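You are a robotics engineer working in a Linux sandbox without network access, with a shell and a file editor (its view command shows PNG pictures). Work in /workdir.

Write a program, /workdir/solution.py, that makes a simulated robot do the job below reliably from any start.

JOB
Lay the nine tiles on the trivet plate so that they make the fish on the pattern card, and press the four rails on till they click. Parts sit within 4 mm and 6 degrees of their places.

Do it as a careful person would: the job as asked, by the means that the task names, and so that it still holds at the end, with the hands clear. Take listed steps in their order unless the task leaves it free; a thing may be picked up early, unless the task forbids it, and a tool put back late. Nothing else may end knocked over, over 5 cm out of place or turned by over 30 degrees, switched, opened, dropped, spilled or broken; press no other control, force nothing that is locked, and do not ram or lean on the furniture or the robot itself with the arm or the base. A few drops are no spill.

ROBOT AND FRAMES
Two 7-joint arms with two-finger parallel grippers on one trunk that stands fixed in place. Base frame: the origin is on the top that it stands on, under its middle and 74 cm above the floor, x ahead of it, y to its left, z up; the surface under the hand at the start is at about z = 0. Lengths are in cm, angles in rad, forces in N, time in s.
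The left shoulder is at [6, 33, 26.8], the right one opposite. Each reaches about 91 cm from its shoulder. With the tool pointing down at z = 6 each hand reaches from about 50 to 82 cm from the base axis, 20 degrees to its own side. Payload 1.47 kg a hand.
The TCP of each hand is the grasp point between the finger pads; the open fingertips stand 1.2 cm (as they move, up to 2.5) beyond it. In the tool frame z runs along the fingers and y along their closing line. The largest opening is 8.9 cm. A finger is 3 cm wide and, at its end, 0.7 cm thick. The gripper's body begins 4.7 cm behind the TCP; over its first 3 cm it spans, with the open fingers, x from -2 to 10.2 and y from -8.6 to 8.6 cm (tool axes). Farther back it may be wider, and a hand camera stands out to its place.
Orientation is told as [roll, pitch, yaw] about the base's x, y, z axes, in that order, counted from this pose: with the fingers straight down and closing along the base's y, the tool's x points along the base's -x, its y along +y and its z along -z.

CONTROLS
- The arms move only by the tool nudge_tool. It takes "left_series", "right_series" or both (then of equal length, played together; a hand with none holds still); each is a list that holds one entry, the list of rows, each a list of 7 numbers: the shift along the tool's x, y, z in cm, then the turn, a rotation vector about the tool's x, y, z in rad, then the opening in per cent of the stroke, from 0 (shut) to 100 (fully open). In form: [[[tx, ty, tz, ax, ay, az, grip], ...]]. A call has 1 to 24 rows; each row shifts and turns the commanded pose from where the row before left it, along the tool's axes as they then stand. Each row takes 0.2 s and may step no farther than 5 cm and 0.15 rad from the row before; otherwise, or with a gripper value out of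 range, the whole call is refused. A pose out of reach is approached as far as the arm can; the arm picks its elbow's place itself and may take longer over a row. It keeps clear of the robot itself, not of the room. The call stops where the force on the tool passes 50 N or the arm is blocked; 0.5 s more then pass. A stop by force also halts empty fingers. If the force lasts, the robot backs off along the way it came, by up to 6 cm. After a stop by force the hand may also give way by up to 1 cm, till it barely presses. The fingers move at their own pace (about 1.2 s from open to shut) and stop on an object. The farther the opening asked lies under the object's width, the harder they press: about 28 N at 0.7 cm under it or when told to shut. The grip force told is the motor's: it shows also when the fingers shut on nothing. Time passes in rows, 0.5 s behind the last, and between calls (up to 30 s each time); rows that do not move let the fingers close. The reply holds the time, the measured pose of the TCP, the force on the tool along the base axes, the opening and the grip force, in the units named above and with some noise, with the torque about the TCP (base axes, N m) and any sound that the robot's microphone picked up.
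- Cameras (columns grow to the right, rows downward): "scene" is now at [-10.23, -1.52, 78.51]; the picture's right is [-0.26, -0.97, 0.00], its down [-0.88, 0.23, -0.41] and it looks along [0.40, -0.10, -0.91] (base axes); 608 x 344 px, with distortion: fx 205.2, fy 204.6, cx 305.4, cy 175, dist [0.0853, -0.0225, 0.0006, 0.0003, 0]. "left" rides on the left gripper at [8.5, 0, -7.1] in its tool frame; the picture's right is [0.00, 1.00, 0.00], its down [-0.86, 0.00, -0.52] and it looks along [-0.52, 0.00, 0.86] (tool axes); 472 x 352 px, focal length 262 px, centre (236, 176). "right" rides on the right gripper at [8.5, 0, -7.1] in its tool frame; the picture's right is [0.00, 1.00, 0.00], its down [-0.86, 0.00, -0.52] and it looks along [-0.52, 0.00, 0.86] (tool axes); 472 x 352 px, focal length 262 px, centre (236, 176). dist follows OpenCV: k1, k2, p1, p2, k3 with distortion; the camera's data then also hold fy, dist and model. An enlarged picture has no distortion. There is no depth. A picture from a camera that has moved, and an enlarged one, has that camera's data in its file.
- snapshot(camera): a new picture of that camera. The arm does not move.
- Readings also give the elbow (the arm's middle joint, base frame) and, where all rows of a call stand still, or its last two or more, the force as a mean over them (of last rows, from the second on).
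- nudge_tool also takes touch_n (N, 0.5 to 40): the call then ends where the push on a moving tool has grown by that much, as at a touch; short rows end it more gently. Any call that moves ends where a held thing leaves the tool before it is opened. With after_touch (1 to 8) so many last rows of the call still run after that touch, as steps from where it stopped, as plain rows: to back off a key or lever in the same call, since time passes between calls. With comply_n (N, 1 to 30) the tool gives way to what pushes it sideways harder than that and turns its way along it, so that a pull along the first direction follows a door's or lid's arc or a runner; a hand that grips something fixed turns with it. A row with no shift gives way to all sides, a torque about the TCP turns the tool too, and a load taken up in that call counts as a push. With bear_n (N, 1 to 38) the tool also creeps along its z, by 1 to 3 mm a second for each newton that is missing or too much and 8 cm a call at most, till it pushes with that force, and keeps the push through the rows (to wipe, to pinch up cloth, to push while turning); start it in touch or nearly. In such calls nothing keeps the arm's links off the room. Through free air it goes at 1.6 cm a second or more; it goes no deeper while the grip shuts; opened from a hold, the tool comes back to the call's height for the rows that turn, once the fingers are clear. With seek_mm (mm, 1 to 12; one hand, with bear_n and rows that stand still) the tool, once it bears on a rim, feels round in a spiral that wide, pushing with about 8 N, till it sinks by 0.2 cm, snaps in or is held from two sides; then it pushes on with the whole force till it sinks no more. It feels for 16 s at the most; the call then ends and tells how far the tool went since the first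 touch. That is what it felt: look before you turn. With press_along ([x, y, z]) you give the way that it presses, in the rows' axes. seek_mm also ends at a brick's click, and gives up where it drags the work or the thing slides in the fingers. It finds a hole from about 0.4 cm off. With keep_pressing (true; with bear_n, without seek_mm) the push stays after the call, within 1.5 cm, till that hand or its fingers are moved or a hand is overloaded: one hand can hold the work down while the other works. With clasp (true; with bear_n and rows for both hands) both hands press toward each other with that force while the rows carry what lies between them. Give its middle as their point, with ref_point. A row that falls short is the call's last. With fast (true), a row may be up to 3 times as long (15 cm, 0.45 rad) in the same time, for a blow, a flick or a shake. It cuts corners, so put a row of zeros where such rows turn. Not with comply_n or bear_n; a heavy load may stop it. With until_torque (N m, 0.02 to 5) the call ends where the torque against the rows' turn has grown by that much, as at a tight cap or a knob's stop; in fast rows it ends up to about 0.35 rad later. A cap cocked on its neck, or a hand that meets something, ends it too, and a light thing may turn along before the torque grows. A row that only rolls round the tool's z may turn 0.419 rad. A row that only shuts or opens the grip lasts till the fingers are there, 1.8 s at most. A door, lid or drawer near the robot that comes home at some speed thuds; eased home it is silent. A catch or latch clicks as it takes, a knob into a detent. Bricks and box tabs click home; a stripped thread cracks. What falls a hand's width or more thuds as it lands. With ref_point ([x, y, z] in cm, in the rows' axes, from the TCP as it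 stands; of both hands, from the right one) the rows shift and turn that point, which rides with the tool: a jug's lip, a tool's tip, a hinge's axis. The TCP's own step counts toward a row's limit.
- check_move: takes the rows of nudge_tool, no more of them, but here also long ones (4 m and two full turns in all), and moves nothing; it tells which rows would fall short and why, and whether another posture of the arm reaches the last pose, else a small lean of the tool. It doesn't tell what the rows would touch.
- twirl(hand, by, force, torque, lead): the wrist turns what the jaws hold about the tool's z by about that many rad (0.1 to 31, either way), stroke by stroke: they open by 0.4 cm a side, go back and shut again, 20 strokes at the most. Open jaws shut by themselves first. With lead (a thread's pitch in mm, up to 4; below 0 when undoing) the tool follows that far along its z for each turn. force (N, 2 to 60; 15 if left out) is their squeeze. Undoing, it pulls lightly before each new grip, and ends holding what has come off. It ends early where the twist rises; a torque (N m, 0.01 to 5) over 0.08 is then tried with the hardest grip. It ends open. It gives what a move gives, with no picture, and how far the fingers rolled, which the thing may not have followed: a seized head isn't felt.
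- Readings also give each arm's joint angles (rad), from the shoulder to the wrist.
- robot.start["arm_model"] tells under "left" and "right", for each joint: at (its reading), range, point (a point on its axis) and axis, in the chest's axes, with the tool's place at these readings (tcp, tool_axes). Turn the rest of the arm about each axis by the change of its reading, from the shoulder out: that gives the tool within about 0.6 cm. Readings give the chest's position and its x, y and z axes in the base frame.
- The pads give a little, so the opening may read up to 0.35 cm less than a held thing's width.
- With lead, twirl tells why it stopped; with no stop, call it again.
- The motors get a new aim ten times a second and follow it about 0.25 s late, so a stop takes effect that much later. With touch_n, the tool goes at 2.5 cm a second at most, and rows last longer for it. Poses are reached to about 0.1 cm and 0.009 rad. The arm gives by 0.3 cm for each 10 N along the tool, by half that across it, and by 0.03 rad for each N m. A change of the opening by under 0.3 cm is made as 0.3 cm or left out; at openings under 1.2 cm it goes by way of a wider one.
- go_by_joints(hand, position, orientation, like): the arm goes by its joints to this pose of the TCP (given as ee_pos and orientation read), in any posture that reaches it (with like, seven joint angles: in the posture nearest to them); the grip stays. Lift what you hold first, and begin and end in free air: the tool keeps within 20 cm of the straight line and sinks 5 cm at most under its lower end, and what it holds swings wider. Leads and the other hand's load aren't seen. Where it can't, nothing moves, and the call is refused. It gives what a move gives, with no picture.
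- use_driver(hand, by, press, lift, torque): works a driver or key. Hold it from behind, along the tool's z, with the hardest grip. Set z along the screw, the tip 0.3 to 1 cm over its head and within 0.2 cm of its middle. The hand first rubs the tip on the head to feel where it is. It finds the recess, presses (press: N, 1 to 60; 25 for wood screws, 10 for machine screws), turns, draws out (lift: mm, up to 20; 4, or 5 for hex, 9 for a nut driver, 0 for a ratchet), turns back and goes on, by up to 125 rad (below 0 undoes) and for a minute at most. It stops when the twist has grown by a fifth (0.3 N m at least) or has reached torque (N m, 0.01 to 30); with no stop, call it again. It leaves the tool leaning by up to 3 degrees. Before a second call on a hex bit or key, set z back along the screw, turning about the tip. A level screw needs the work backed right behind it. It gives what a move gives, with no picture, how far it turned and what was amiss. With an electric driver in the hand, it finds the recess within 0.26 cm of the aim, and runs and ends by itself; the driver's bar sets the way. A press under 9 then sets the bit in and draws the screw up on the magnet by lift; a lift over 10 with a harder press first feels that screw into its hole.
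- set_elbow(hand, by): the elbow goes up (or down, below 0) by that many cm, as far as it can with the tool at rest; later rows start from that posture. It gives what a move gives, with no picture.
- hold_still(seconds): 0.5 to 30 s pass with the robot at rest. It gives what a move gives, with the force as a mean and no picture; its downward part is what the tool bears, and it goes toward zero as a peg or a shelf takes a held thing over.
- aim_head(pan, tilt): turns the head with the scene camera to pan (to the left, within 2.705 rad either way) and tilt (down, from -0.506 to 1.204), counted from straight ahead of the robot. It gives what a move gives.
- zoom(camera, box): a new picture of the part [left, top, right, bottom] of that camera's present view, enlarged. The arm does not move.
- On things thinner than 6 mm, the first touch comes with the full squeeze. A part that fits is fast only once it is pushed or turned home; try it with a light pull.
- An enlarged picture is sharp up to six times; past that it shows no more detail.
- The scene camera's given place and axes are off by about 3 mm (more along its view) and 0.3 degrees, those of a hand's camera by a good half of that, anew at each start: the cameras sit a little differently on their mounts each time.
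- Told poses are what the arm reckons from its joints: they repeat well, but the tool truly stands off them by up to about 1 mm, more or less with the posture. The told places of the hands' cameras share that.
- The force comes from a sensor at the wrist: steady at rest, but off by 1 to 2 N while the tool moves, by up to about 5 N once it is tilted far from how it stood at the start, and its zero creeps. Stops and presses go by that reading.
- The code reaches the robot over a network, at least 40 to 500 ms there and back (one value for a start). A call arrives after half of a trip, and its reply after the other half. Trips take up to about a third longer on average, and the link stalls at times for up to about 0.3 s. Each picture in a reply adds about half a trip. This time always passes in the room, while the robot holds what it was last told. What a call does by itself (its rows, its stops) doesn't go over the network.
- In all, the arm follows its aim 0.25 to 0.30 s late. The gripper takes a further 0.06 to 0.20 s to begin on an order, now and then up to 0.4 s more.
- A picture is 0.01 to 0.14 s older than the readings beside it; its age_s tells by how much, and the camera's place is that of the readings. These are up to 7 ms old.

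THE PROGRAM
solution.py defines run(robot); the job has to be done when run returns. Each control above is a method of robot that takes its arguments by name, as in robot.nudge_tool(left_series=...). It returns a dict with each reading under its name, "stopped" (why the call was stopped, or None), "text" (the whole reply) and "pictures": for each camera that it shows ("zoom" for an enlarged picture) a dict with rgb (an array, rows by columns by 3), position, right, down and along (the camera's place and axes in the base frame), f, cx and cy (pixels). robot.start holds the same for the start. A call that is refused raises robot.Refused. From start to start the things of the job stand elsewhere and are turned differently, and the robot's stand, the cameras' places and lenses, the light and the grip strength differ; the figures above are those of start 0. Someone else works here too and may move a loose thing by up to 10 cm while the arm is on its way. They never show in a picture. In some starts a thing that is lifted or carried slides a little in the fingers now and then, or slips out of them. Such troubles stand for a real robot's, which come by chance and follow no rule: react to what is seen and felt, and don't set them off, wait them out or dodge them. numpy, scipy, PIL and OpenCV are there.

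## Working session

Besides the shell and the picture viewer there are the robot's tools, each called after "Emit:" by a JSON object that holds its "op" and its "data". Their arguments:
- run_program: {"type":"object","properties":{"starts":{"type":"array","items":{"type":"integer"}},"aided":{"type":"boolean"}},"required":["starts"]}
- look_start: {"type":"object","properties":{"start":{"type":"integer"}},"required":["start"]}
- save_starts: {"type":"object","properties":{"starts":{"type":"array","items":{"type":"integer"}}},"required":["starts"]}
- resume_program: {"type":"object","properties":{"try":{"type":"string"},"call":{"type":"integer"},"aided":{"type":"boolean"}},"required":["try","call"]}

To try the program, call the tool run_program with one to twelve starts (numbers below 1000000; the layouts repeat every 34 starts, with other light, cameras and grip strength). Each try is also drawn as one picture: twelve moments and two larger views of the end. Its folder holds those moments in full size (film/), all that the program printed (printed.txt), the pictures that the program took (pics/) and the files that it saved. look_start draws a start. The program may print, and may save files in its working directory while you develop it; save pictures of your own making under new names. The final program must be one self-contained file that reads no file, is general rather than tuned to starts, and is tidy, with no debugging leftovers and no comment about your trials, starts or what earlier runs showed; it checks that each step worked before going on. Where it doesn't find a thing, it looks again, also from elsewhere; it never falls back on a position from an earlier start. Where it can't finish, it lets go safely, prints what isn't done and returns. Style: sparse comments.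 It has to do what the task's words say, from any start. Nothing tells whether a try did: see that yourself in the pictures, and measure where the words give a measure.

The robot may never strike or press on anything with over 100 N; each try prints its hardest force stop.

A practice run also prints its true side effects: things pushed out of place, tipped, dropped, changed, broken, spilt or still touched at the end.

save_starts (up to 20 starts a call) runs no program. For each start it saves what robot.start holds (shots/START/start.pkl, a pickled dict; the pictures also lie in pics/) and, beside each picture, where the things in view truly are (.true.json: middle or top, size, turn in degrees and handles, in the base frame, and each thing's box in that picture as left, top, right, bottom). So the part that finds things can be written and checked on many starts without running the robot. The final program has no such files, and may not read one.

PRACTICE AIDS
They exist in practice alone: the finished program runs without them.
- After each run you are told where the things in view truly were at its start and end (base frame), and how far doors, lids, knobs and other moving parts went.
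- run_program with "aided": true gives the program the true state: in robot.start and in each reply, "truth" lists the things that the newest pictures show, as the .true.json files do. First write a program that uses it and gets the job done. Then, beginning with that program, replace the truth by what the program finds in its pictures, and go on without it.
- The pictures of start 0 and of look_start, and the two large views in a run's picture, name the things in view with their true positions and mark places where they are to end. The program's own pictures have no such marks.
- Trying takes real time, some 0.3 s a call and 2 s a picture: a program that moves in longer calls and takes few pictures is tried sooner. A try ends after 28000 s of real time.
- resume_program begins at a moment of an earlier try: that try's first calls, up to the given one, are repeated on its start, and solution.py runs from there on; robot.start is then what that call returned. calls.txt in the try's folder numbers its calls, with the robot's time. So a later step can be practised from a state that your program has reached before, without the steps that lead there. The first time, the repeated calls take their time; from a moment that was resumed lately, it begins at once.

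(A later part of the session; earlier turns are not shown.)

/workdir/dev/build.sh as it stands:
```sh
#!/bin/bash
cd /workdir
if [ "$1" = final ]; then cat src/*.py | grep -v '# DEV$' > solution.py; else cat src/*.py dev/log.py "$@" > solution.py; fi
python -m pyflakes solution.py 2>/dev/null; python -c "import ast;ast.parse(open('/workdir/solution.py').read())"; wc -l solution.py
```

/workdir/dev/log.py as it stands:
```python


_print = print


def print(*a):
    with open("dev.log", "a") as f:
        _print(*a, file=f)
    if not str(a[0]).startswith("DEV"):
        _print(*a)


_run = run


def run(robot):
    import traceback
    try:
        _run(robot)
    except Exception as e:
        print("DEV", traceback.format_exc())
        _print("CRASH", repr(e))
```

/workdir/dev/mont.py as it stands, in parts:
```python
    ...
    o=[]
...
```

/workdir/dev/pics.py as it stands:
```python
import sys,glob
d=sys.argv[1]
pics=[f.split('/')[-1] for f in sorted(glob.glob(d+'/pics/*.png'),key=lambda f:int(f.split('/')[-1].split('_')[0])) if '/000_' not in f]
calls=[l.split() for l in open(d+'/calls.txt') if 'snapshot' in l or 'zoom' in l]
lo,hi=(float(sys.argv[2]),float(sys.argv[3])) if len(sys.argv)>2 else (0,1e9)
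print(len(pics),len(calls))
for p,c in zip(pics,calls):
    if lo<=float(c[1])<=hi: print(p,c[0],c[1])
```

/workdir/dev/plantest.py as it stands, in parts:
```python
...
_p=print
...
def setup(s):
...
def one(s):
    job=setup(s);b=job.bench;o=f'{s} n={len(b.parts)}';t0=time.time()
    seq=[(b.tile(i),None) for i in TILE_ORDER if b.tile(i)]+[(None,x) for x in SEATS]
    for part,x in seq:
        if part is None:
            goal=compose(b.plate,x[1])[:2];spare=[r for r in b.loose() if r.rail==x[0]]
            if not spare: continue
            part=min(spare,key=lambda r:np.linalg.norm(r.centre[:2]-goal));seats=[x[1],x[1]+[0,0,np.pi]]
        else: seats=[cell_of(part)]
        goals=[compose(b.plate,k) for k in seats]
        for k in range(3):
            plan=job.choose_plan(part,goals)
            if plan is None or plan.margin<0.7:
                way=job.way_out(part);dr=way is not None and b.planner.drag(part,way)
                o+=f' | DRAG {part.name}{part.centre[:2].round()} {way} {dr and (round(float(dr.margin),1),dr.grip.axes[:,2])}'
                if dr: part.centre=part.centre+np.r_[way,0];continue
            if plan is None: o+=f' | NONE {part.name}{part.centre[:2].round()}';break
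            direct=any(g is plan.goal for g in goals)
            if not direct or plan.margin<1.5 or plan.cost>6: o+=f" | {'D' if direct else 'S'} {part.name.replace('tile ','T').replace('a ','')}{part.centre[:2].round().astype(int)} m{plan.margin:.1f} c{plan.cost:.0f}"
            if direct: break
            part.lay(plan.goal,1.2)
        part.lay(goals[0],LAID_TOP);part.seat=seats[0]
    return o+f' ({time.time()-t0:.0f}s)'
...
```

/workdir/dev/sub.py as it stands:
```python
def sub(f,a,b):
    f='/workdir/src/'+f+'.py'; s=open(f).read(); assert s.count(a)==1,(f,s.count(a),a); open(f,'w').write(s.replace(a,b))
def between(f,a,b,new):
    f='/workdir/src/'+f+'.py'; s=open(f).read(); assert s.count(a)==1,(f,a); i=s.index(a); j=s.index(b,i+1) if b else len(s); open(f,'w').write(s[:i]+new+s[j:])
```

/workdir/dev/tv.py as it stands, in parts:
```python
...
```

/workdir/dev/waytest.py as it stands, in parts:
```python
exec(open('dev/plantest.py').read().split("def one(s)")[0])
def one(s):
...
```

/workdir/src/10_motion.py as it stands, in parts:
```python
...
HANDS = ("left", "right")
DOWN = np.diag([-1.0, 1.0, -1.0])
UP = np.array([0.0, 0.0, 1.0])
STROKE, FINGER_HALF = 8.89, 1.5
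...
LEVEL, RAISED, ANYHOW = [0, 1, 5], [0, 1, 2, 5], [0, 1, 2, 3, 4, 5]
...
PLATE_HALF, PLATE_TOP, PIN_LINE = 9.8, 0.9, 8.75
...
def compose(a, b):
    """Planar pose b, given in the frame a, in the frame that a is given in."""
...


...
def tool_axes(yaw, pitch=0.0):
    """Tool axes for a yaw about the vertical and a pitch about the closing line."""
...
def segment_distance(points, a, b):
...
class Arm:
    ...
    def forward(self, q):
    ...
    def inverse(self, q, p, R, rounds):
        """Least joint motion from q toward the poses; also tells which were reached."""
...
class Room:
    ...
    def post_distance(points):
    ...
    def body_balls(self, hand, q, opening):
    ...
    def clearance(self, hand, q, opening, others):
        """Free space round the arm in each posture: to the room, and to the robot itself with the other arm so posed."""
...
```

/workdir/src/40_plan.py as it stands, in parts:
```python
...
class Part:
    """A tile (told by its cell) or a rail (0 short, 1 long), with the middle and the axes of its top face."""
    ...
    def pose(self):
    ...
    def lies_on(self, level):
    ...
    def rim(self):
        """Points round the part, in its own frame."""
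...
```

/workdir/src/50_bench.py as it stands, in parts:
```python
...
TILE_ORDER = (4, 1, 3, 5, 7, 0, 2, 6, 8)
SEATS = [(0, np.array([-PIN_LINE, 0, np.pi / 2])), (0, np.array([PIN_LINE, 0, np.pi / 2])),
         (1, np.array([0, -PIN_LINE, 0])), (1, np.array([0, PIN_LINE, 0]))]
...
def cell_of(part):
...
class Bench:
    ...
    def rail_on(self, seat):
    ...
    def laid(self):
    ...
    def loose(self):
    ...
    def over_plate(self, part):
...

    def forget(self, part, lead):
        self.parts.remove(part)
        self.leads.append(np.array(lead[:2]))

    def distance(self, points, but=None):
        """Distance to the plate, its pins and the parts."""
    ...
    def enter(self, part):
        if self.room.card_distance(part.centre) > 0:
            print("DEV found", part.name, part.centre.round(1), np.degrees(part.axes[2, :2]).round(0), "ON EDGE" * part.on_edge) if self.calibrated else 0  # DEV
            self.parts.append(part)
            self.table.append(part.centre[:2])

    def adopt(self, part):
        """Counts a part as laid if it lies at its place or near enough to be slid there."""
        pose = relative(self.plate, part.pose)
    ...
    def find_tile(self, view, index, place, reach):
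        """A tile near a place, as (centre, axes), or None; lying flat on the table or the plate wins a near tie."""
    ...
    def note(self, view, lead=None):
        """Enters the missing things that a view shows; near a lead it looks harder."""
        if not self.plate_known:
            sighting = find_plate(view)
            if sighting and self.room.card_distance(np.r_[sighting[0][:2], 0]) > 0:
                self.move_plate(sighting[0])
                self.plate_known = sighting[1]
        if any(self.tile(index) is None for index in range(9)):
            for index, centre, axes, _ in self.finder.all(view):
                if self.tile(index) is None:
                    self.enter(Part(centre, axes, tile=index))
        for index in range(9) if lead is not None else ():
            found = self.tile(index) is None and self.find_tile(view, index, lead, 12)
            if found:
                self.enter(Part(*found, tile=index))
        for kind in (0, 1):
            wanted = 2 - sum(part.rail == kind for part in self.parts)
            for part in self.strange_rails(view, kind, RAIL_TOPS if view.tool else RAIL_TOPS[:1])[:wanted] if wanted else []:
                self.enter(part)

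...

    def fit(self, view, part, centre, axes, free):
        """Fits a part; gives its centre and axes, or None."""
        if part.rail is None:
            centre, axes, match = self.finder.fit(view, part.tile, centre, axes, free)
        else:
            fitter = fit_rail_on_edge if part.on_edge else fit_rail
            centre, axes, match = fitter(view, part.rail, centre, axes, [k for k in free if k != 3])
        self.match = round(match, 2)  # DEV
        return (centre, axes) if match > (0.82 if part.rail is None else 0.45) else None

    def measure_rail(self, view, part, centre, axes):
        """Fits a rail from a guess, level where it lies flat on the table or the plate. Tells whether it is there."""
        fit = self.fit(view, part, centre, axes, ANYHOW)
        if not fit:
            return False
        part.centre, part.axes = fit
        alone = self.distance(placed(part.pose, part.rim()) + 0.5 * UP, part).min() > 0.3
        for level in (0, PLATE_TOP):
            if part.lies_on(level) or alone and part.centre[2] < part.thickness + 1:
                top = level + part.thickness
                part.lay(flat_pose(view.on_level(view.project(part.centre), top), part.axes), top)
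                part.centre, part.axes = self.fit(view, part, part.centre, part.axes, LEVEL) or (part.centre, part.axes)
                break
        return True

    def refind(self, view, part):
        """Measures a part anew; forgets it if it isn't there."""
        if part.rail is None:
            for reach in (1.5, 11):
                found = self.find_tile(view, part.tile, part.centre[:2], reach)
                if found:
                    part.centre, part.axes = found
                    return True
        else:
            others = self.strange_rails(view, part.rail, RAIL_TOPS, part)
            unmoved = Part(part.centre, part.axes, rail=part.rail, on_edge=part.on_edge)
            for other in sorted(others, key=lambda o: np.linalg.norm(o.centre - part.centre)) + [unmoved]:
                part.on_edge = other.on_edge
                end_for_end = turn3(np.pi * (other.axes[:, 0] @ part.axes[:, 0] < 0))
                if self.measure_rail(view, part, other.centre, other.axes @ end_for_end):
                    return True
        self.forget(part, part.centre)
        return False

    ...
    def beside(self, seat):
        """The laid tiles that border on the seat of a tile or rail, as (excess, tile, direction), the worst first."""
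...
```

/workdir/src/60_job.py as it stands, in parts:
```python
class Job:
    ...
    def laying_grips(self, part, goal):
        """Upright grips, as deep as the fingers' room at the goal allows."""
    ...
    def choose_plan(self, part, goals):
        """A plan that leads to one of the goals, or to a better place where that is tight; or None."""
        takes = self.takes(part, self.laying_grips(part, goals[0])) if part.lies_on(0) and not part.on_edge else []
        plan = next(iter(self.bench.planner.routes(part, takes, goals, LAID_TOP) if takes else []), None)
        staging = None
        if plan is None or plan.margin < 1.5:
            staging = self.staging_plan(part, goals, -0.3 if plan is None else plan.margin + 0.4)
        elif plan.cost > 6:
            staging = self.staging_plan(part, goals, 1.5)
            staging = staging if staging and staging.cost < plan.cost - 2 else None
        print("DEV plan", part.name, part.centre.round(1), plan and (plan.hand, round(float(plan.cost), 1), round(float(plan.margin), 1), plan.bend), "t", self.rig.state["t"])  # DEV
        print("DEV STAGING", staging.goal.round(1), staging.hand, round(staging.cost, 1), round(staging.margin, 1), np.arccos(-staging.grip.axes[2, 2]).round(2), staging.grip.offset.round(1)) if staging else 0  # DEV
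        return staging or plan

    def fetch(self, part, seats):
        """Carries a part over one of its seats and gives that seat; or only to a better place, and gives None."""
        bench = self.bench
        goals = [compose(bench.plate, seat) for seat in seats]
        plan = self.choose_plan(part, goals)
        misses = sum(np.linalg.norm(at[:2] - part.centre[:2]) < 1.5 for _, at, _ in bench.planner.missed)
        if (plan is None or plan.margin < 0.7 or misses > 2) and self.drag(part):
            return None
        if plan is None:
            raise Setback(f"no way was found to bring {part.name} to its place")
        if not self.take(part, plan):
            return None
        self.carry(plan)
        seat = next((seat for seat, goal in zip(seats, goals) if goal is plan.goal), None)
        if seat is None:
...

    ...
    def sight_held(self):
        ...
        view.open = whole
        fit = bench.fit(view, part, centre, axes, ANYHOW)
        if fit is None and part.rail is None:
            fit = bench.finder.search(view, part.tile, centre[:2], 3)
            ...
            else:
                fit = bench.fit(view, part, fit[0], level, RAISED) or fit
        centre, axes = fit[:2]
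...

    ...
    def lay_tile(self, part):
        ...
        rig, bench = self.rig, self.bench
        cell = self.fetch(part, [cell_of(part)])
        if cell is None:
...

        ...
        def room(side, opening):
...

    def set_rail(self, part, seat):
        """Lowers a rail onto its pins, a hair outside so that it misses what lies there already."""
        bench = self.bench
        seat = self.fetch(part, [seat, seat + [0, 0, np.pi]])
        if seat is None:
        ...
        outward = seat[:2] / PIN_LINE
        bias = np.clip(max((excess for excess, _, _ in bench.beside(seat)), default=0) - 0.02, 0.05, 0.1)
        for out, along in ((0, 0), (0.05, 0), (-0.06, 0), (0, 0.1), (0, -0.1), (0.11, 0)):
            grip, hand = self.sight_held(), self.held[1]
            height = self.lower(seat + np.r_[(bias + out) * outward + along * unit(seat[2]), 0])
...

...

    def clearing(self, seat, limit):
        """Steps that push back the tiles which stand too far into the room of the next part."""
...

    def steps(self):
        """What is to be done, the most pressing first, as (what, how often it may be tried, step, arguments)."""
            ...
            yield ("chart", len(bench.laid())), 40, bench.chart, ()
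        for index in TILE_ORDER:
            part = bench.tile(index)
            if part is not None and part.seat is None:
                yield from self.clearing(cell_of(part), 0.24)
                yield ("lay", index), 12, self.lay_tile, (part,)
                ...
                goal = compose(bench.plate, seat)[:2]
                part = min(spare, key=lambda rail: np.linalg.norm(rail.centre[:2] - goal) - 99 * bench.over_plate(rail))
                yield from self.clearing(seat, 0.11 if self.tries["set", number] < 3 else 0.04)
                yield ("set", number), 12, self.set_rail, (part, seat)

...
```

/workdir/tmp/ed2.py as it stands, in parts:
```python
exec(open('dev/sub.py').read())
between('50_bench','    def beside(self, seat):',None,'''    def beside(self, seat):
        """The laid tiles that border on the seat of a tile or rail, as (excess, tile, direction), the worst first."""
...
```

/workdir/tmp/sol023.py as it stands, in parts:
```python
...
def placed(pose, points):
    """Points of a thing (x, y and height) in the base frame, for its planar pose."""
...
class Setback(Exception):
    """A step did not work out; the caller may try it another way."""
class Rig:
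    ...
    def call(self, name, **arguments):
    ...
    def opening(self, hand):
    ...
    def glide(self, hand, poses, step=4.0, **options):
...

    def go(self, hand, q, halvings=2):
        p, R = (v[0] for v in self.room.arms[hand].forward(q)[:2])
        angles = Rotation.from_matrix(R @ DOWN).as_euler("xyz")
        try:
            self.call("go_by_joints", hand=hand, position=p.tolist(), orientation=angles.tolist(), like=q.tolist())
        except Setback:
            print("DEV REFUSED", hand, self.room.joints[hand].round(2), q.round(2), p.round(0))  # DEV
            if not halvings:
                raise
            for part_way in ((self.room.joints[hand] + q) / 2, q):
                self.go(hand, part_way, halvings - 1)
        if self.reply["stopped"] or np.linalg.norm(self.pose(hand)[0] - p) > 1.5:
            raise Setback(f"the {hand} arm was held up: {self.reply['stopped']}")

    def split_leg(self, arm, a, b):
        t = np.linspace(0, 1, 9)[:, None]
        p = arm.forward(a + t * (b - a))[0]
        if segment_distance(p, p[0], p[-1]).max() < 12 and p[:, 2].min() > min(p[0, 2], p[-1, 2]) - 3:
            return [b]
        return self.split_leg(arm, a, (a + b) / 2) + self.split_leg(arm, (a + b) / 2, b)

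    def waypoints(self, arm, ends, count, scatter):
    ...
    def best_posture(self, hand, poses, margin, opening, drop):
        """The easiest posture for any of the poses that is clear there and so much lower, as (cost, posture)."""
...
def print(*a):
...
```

```bash
cd /workdir && cat > tmp/t48.py <<'EOF'
exec(open('dev/plantest.py').read().split("def one")[0])
job=setup(14);room=job.bench.room
_p(room.rest)
def rep(hand,q,op=6.1):
    q=np.array([q],float)
    pts,rad=room.body_balls(hand,q,op)
    other='left' if hand=='right' else 'right'
    c,s=room.body_balls(other,room.rest[other],STROKE)
    d=np.linalg.norm(pts[0][:,None]-c[0],axis=-1)-rad[:,None]-s
    i,j=np.unravel_index(d.argmin(),d.shape)
    arm=room.arms[other]
    col=segment_distance(pts[0],np.r_[arm.base,0],np.r_[arm.base,20])-4.8-rad
    post=room.post_distance(pts[0])-rad
    _p(room.arms[hand].forward(q)[0][0].round(1),'clear',np.round(room.clearance(hand,q,op,room.rest),1).ravel(),'other',d.min().round(1),i,j,'col',col.min().round(1),col.argmin(),'post',post.min().round(1),post.argmin(), 'wrist',pts[0][15].round(0))
for q in ([0.94,-0.18,0.05,1.74,0.01,1.59,1.84],[1.15,0.13,0.04,1.81,0.,1.21,2.03],[1.21,0.28,0.1,1.85,-0.02,1.01,2.13],[1.24,0.32,0.1,1.86,-0.03,0.96,1.76]): rep('right',q)
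_p('refused')
for q in ([1.4,0.43,-0.,1.89,0.,0.82,2.2],[1.31,0.36,0.05,1.87,-0.01,0.91,1.38],[1.28,0.34,0.07,1.87,-0.02,0.93,1.68],[1.23,0.23,0.1,1.69,-0.02,1.22,1.76],[1.24,0.28,0.1,1.77,-0.02,1.09,1.76],[1.24,0.3,0.1,1.82,-0.03,1.03,1.76],[1.86,0.33,-0.44,2.17,-0.04,0.48,0.72],[1.67,0.25,-0.33,2.14,-0.05,0.62,0.82]): rep('right',q)
EOF
python3 tmp/t48.py; python3 dev/pics.py runs/024_start48 240 345 | tr '\n' ';'; grep -n -B12 -m1 REFUSED runs/024_start48/dev.log | cut -c1-160; awk '$2>272 && $2<300' runs/024_start48/calls.txt | cut -c1-100 | tr '\n' ';'
```

```text
{'left': array([ 1.6 ,  0.  , -2.6 ,  0.9 ,  0.  ,  2.24,  1.5 ]), 'right': array([ 0.3 , -0.8 ,  0.  ,  1.6 ,  0.  ,  2.34,  1.5 ])}
[28.5  1.9 39.9] clear [11.  20.5] other 26.9 21 7 col 36.5 29 post 20.5 14 wrist [20. -1. 65.]
[25.  14.5 25.3] clear [13.6 15.8] other 15.8 15 7 col 19.9 20 post 19.9 14 wrist [17. 10. 50.]
[20.2 19.  17.3] clear [13.6  9.2] other 9.2 20 1 col 10.3 20 post 16.1 14 wrist [13. 13. 42.]
[18.8 19.9 15.1] clear [13.6  8. ] other 8.0 21 1 col 8.5 20 post 15.0 14 wrist [12. 14. 40.]
refused
[15.4 21.2  8.9] clear [13.6  3.8] other 3.8 21 0 col 4.2 20 post 11.8 14 wrist [ 9. 15. 34.]
[17.5 20.5 12.9] clear [13.6  6.6] other 6.6 27 0 col 7.0 27 post 13.9 14 wrist [11. 14. 38.]
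[18.2 20.1 13.8] clear [13.6  7.4] other 7.4 20 0 col 7.8 20 post 14.3 14 wrist [11. 14. 39.]
[19.5 19.6 25.1] clear [13.6  8.8] other 8.8 17 7 col 12.3 29 post 16.7 14 wrist [12. 13. 50.]
[18.9 20.2 20. ] clear [13.6  7.9] other 7.9 20 1 col 10.3 20 post 15.8 14 wrist [12. 14. 45.]
[18.9 19.8 17.3] clear [13.6  8. ] other 8.0 20 1 col 9.3 20 post 15.4 14 wrist [12. 14. 42.]
[15.6 19.4  8.7] clear [13.6  4.3] other 5.4 27 0 col 4.3 27 post 6.0 14 wrist [ 5.  8. 30.]
[19.1 17.7 11.5] clear [13.6  7.1] other 7.1 27 0 col 7.3 27 post 10.0 15 wrist [ 9.  8. 34.]
82 82;182_left.png 153 243.2;185_left.png 156 250.1;191_left.png 161 260.5;201_left.png 170 272.0;234_right.png 180 306.7;252_right.png 193 331.6;55-DEV lowered 0.86
56-DEV plate [-0.9  0.1 -0. ] [120.  94.] 24 -0.05
57-DEV chart 3:[-2.3 -0.6 -0. ] 0:[-1.3  0.4  0.4] 5:[-1.3  0.2 -0.3] 1:[-0.4  0.7  0.3] 7:[0.7 0.  0.3] 4:[-1.8  0.3  0.1]
58-DEV plan tile 3 [52.4 39.5  1.2] ('left', 1.1, 7.6, 0) t 243.1
59-DEV refind [ 0.13  1.15 -0.  ] 0.01 [0. 0.]
60-DEV gripped 5.0 27.6 [-0.01 -0.04 -0.06] depth 0.76
61-DEV plate [ 0.3 -0.1  0. ] [33. 19.] 13 -0.05
62-DEV held 0.94 [-0.06 -0.03  0.04] [-0.4 -0.1 -0.1] [-0.2 -0.5]
63-DEV lowered 0.76
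64-DEV plate [ 0.   0.3 -0. ] [112.  97.] 28 -0.06
65-DEV chart 3:[-1.9 -0.3  0. ] 0:[-1.1  0.7  0.5] 5:[-1.3  0.1 -0.3] 1:[-0.7  1.1 -0.1] 2:[-0.4  0.4 -0.2] 7:[ 0.7  0.1 -0.1] 4:[-1.7  0.6  0.1]
66-DEV plan tile 7 [15.1 21.1  1.2] ('right', 1.9, 3.2, 0) t 271.9
67:DEV REFUSED right [ 0.94 -0.18  0.05  1.74  0.01  1.59  1.84] [ 1.4   0.43 -0.    1.89  0.    0.82  2.2 ] [15. 21.  9.]
171 275.0 s go_by_joints;172 278.3 s go_by_joints;173 279.5 s nudge_tool;174 281.1 s go_by_joints;175 282.6 s go_by_joints;176 283.6 s go_by_joints;177 285.4 s go_by_joints;178 291.1 s nudge_tool;
```

```bash
cd /workdir && cat > tmp/near.py <<'EOF'
import re,glob,numpy as np
rows=[]
for f in sorted(glob.glob('runs/02[1-4]_*/dev.log')):
    L=open(f).read().split('\n')
    for i,l in enumerate(L):
        m=re.match(r"DEV plan (.*?) \[(.*?)\] (\('(\w+)'|None)",l)
        if not m: continue
        p=np.array(m[2].split(),float);hand=m[4];pitch=0
        j=i+1
        while j<len(L) and not L[j].startswith('DEV plan') and 'gripped' not in L[j]:
            s=re.match(r'DEV STAGING \[.*?\] (\w+) \S+ \S+ (\S+)',L[j])
            if s: hand,pitch=s[1],float(s[2])
            s=re.match(r'DEV DRAG .*?\] (\w+) ',L[j])
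            if s: hand,pitch=s[1],'drag'
            j+=1
        if hand is None: continue
        base=np.array([6,33 if hand=='right' else -33])
        d=np.linalg.norm(p[:2]-base)
        ref=any('REFUSED' in x for x in L[i:j]);ok=j<len(L) and 'gripped' in L[j]
        if d<24: rows.append((round(d,1),f.split('/')[1],hand,p[:2].tolist(),pitch,'REFUSED' if ref else '', 'gripped' if ok else '-'))
for r in sorted(set(map(str,rows))): print(r)
EOF
python3 tmp/near.py
```

```text
(np.float64(11.1), '023_start63', 'left', [12.0, -23.7], 0.25, '', 'gripped')
(np.float64(11.8), '023_start40', 'left', [6.8, -21.2], 0.5, '', 'gripped')
(np.float64(12.2), '022_start1', 'right', [9.6, 21.3], 0.5, '', 'gripped')
(np.float64(12.3), '024_start53', 'left', [17.7, -29.2], 0.25, '', 'gripped')
(np.float64(13.6), '021_start4', 'right', [3.4, 19.7], 0, '', 'gripped')
(np.float64(13.6), '024_start55', 'left', [16.6, -24.4], 0, '', 'gripped')
(np.float64(13.7), '022_start15', 'left', [17.2, -40.9], 0.5, '', 'gripped')
(np.float64(13.7), '024_start52', 'right', [15.3, 23.0], 0, '', 'gripped')
(np.float64(13.9), '024_start50', 'right', [16.3, 23.6], 0, '', 'gripped')
(np.float64(14.0), '022_start15', 'left', [16.4, -23.7], 0, '', 'gripped')
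(np.float64(14.1), '023_start45', 'left', [9.9, -19.5], 0, '', 'gripped')
(np.float64(14.2), '023_start39', 'left', [16.5, -23.5], 0, '', 'gripped')
(np.float64(14.4), '023_start40', 'left', [20.0, -29.8], 0, '', 'gripped')
(np.float64(14.4), '023_start44', 'left', [16.6, -23.2], 0, '', 'gripped')
(np.float64(14.4), '023_start63', 'right', [12.2, 20.0], 0, '', 'gripped')
(np.float64(14.4), '024_start44', 'left', [16.6, -23.2], 0, '', 'gripped')
(np.float64(14.7), '021_start17', 'left', [2.5, -18.7], 0, '', 'gripped')
(np.float64(14.7), '022_start17', 'left', [2.5, -18.7], 0, '', 'gripped')
(np.float64(14.9), '024_start50', 'right', [20.8, 31.5], 0, '', 'gripped')
(np.float64(15.0), '021_start0', 'left', [13.5, -20.0], 0, '', 'gripped')
(np.float64(15.0), '024_start48', 'right', [15.1, 21.1], 'drag', '', '-')
(np.float64(15.0), '024_start48', 'right', [15.1, 21.1], 'drag', 'REFUSED', '-')
(np.float64(15.0), '024_start48', 'right', [15.1, 21.1], 0, 'REFUSED', '-')
(np.float64(15.0), '024_start48', 'right', [15.1, 21.1], 0.5, 'REFUSED', '-')
(np.float64(15.0), '024_start53', 'right', [13.0, 19.7], 0, '', 'gripped')
(np.float64(15.9), '021_start17', 'left', [16.1, -20.7], 0, '', '-')
(np.float64(15.9), '022_start17', 'left', [16.1, -20.7], 0, '', 'gripped')
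(np.float64(16.0), '024_start46', 'right', [22.0, 33.9], 0, '', 'gripped')
(np.float64(16.2), '022_start1', 'right', [19.7, 24.3], 0, '', 'gripped')
(np.float64(16.4), '021_start0', 'right', [14.8, 19.2], 0.0, '', 'gripped')
(np.float64(16.4), '024_start48', 'right', [15.9, 19.9], 0.25, 'REFUSED', '-')
(np.float64(16.4), '024_start48', 'right', [15.9, 19.9], 0.5, '', 'gripped')
(np.float64(17.4), '021_start4', 'right', [14.2, 17.7], 0, '', 'gripped')
(np.float64(18.0), '021_start4', 'right', [22.2, 25.2], 0, '', 'gripped')
(np.float64(18.0), '023_start43', 'left', [23.8, -35.7], 0, '', 'gripped')
(np.float64(18.1), '022_start7', 'left', [17.5, -19.0], 0, '', 'gripped')
(np.float64(19.8), '022_start2', 'left', [14.7, -15.2], 0, '', 'gripped')
(np.float64(19.9), '023_start63', 'left', [12.1, -14.1], 0, '', 'gripped')
(np.float64(19.9), '024_start55', 'left', [16.0, -15.8], 0, '', 'gripped')
(np.float64(20.4), '021_start3', 'right', [2.1, 13.0], 0.25, '', 'gripped')
(np.float64(20.4), '024_start55', 'right', [14.7, 14.5], 0, '', 'gripped')
(np.float64(20.5), '023_start43', 'left', [22.5, -20.8], 0, '', 'gripped')
(np.float64(20.8), '021_start17', 'left', [25.7, -26.2], 0, '', '-')
(np.float64(20.8), '022_start17', 'left', [25.7, -26.2], 0, '', 'gripped')
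(np.float64(20.9), '022_start17', 'left', [7.3, -12.1], 0, '', 'gripped')
(np.float64(20.9), '024_start46', 'right', [25.8, 26.2], 'drag', '', '-')
(np.float64(20.9), '024_start52', 'right', [26.5, 28.7], 0, '', 'gripped')
(np.float64(21.0), '023_start61', 'right', [24.5, 23.1], 0, '', 'gripped')
(np.float64(21.0), '024_start46', 'right', [25.8, 26.1], 0.5, '', 'gripped')
(np.float64(21.0), '024_start46', 'right', [25.9, 26.2], 'drag', '', '-')
(np.float64(21.1), '023_start45', 'right', [22.8, 20.3], 0, '', 'gripped')
(np.float64(21.1), '023_start66', 'right', [21.8, 19.0], 0.0, '', 'gripped')
(np.float64(21.1), '024_start66', 'right', [21.8, 19.0], 0.0, '', 'gripped')
(np.float64(21.4), '021_start4', 'left', [27.2, -29.8], 0, '', 'gripped')
(np.float64(21.5), '021_start4', 'left', [19.1, -16.0], 0, '', 'gripped')
(np.float64(21.9), '023_start40', 'left', [13.9, -12.6], 0, '', 'gripped')
(np.float64(22.2), '022_start15', 'right', [23.0, 18.7], 0, '', 'gripped')
(np.float64(22.3), '023_start61', 'right', [13.0, 11.8], 0.0, '', 'gripped')
(np.float64(22.5), '022_start20', 'right', [5.4, 10.5], 0.25, '', 'gripped')
(np.float64(22.8), '022_start20', 'left', [3.9, -10.3], 0.5, '', 'gripped')
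(np.float64(23.2), '024_start48', 'right', [29.2, 32.5], 0, '', 'gripped')
(np.float64(23.5), '021_start4', 'left', [8.7, -9.7], 0, '', 'gripped')
(np.float64(23.6), '021_start0', 'left', [6.4, -9.4], 0.25, '', 'gripped')
(np.float64(23.7), '023_start39', 'left', [21.2, -14.8], 0, '', 'gripped')
(np.float64(8.9), '022_start7', 'left', [5.9, -24.1], 0.5, '', 'gripped')
```

```bash
cd /workdir && ls runs/024_start48/film; python3 dev/mont.py tmp/m48.png 2 1.0 runs/024_start48/film/*0[45]*.png runs/024_start48/pics/234_right.png runs/024_start48/pics/252_right.png
```

```text
00_0s.png
01_28s.png
02_51s.png
03_91s.png
04_118s.png
05_172s.png
06_213s.png
07_295s.png
08_371s.png
09_510s.png
10_598s.png
11_692s.png
```

View /workdir/tmp/m48.png

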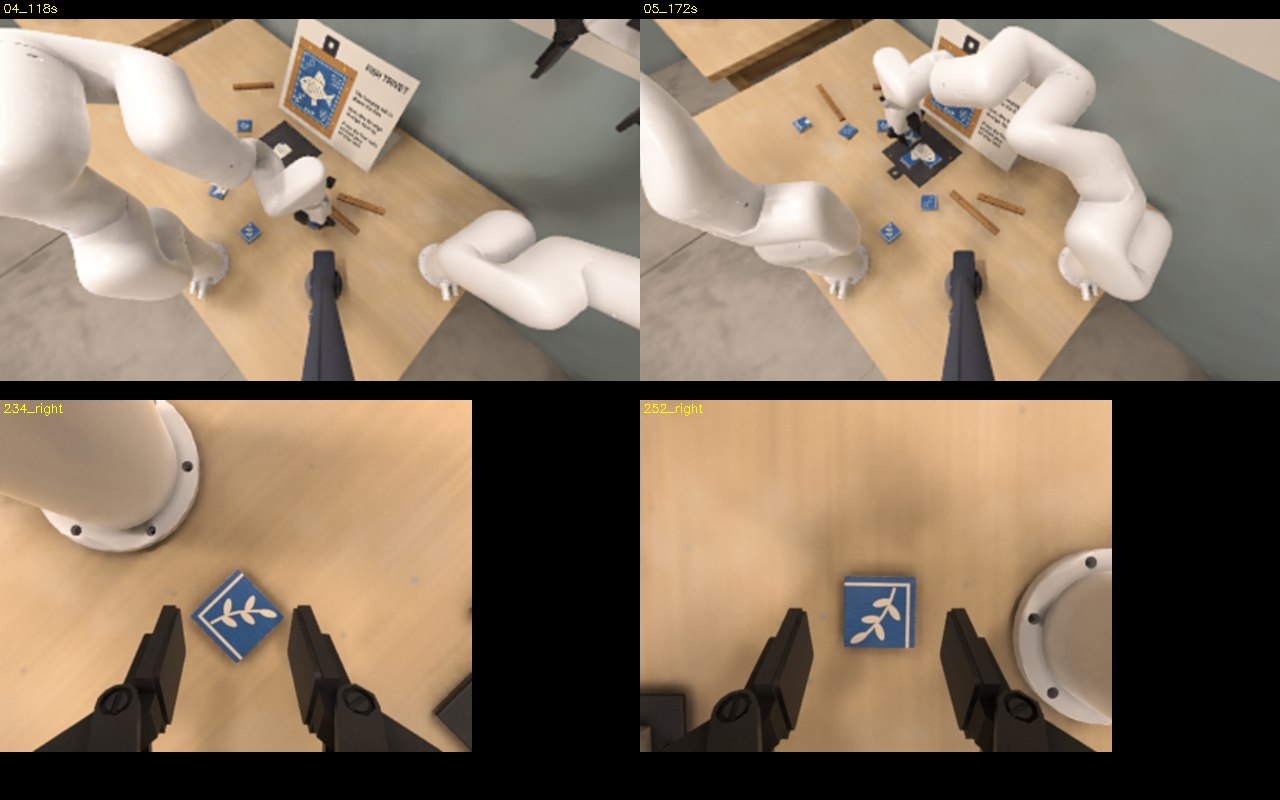

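```bash
cd /workdir && python3 dev/mont.py tmp/m48.png 2 1.1 runs/024_start48/film/05_172s.png runs/024_start48/film/07_295s.png
```

```text
(no output)
```

View /workdir/tmp/m48.png

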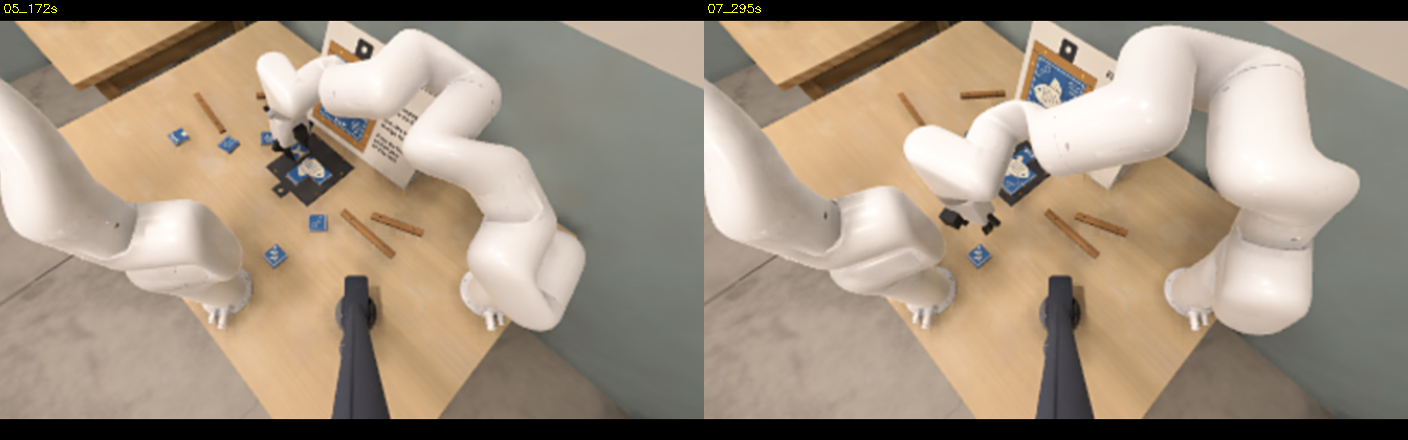

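```bash
cd /workdir && cat > tmp/ed3.py <<'EOF'
exec(open('dev/sub.py').read())
between('30_rig','    def go(self, hand, q, halvings=2):','    def split_leg','''    def go(self, hand, q, halvings=2):
        """One leg by the joints; where that is refused, by halves, and at last in a straight line."""
        arm, start = self.room.arms[hand], self.room.joints[hand]
        p, R = (v[0] for v in arm.forward(q)[:2])
        angles = Rotation.from_matrix(R @ DOWN).as_euler("xyz")
        try:
            self.call("go_by_joints", hand=hand, position=p.tolist(), orientation=angles.tolist(), like=q.tolist())
        except Setback:
            print("DEV REFUSED", hand, self.room.joints[hand].round(2), q.round(2), p.round(0), halvings)  # DEV
            end, reached = arm.inverse(start[None], p, R, 15)
            if halvings:
                for part_way in ((start + q) / 2, q):
                    self.go(hand, part_way, halvings - 1)
            elif reached[0] and np.min(self.room.clearance(hand, np.linspace(start, end[0], 8), self.opening(hand), self.room.joints)) > 1:
                self.glide(hand, [(p, R)], 2.0)
            else:
                raise
        if self.reply["stopped"] or np.linalg.norm(self.pose(hand)[0] - p) > 1.5:
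            raise Setback(f"the {hand} arm was held up: {self.reply['stopped']}")

''')
# bench
sub('50_bench','''    def forget(self, part, lead):
''','''    def alone(self, part):
        return self.distance(placed(part.pose, part.rim()) + 0.5 * UP, part).min() > 0.3

    def seats(self, part):
        """Where a loose part is to go, in the plate's frame."""
        if part.rail is None:
            return [cell_of(part)]
        seat = next(seat for kind, seat in SEATS if kind == part.rail and self.rail_on(seat) is None)
        return [seat, seat + [0, 0, np.pi]]

    def forget(self, part, lead):
''')
sub('50_bench','''        alone = self.distance(placed(part.pose, part.rim()) + 0.5 * UP, part).min() > 0.3
''','')
sub('50_bench','or alone and part.centre[2] < part.thickness + 1:','or self.alone(part) and part.centre[2] < part.thickness + 1:')
sub('50_bench','''            self.table.append(part.centre[:2])
''','''            self.table.append(part.centre[:2])
            if self.plate_known and self.adopt(part):
                self.charted = False
''')
sub('50_bench','''                if self.tile(index) is None:
                    self.enter(Part(centre, axes, tile=index))
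''','''                if self.tile(index) is None:
                    part = Part(centre, axes, tile=index)
                    if self.plate_known and not self.alone(part):
                        part.centre, part.axes = self.find_tile(view, index, centre[:2], 3) or (centre, axes)
                    self.enter(part)
''')
sub('50_bench','''    def fit(self, view, part, centre, axes, free):
''','''    def fit(self, view, part, centre, axes, free, least=0.82):
''')
sub('50_bench','match > (0.82 if part.rail is None else 0.45)','match > (least if part.rail is None else 0.45)')
sub('50_bench','''            for reach in (1.5, 11):
                found = self.find_tile(view, part.tile, part.centre[:2], reach)
                if found:
                    part.centre, part.axes = found
                    return True
''','''            found = (self.find_tile(view, part.tile, part.centre[:2], 1.5) or self.find_tile(view, part.tile, part.centre[:2], 11)
                     or self.fit(view, part, part.centre, part.axes, LEVEL, 0.75))
            if found:
                part.centre, part.axes = found
                return True
''')
# job
sub('60_job','''        takes = self.takes(part, self.laying_grips(part, goals[0])) if part.lies_on(0) and not part.on_edge else []
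''','''        flat = part.lies_on(0) and not part.on_edge and not self.bench.over_plate(part)
        takes = self.takes(part, self.laying_grips(part, goals[0])) if flat else []
''')
sub('60_job','''    def fetch(self, part, seats):
        """Carries a part over one of its seats and gives that seat; or only to a better place, and gives None."""
        bench = self.bench
''','''    def fetch(self, part):
        """Carries a part over its seat and gives that seat; or only to a better place, and gives None."""
        bench = self.bench
        seats = bench.seats(part)
''')
sub('60_job','''        if plan is None:
            raise Setback(f"no way was found''','''        if plan is None:
            bench.forget(part, part.centre)
            raise Setback(f"no way was found''')
sub('60_job','self.fetch(part, [cell_of(part)])','self.fetch(part)')
sub('60_job','def set_rail(self, part, seat):','def set_rail(self, part):')
sub('60_job','self.fetch(part, [seat, seat + [0, 0, np.pi]])','self.fetch(part)')
sub('60_job','self.set_rail, (part, seat)','self.set_rail, (part,)')
sub('60_job','''        bias = np.clip(max((excess for excess, _, _ in bench.beside(seat)), default=0) - 0.02, 0.05, 0.1)
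        for out, along in ((0, 0), (0.05, 0), (-0.06, 0), (0, 0.1), (0, -0.1), (0.11, 0)):
''','''        bias = np.clip(bench.beside(seat)[0][0], (0.06, 0.1)[part.rail], 0.1)
        for out, along in ((0, 0), (0.07, 0), (-0.07, 0), (0.13, 0), (0.03, 0.1), (0.03, -0.1)):
''')
sub('60_job','fit = bench.fit(view, part, centre, axes, ANYHOW)\n','fit = bench.fit(view, part, centre, axes, ANYHOW, 0.75)\n')
sub('60_job','fit = bench.fit(view, part, fit[0], level, RAISED) or fit','fit = bench.fit(view, part, fit[0], level, RAISED, 0.75) or fit')
between('60_job','    def clearing(self, seat, limit):','    def steps(self):','''    def pushes(self, seat, limit):
        """Steps that push back the tiles which stand too far into the room of the next part."""
        for excess, tile, outward in self.bench.beside(seat):
            what = "push", tile.tile, *outward
            if excess > limit:
                yield what, 6, self.push_tile, (tile, outward, min(0.02 + 0.05 * self.tries[what], 0.15))

''')
sub('60_job','''        for index in TILE_ORDER:
''','''        for part in sorted(filter(bench.over_plate, bench.loose()), key=lambda part: -part.centre[2]):
            yield ("clear", part.name, len(bench.laid())), 10, self.fetch, (part,)
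        for index in TILE_ORDER:
''')
sub('60_job','self.clearing(cell_of(part), 0.24)','self.pushes(cell_of(part), 0.24)')
sub('60_job','self.clearing(seat,','self.pushes(seat,')
sub('60_job',' - goal) - 99 * bench.over_plate(rail))',' - goal))')
EOF
python3 tmp/ed3.py && dev/build.sh && cat > dev/pushtest.py <<'EOF'
exec(open('dev/plantest.py').read().split("def one")[0])
def one(s):
    job=setup(s);b=job.bench;o=''
    for h in HANDS: b.room.joints[h]=b.room.rest[h]
    for k,seat in SEATS:
        out=seat[:2]/PIN_LINE
        for lat in (-5,0,5):
            at=compose(b.plate,np.r_[9.4*out+lat*out[::-1],np.arctan2(*out[::-1])])
            def cost(pitches):
                hov=[(np.r_[at[:2],8.4],tool_axes(at[2]+t,pt)) for t in (0,np.pi) for pt in pitches]
                return min(job.rig.best_posture(h,hov,0.7,2.8,4.5)[0] for h in HANDS)
            c=cost([0])
            if c>8: o+=f' | {out}{lat} at {at[:2].round()} c{c:.0f} lean{cost([-.25,.25]):.0f}'
    return f'{s} plate {b.plate[:2].round()}'+o
if __name__=='__main__':
    with mp.Pool(2) as p:
        for o in p.imap(one,list(map(int,sys.argv[1:])) or range(34)):
            if '|' in o: _p(o,flush=True)
EOF
time python3 dev/pushtest.py
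```

```text
2077 solution.py
32 plate [ 25. -26.] | [0. 1.]-5 at [ 16. -31.] cinf lean1
real	0m4.954s
user	0m9.224s
sys	0m0.102s
```

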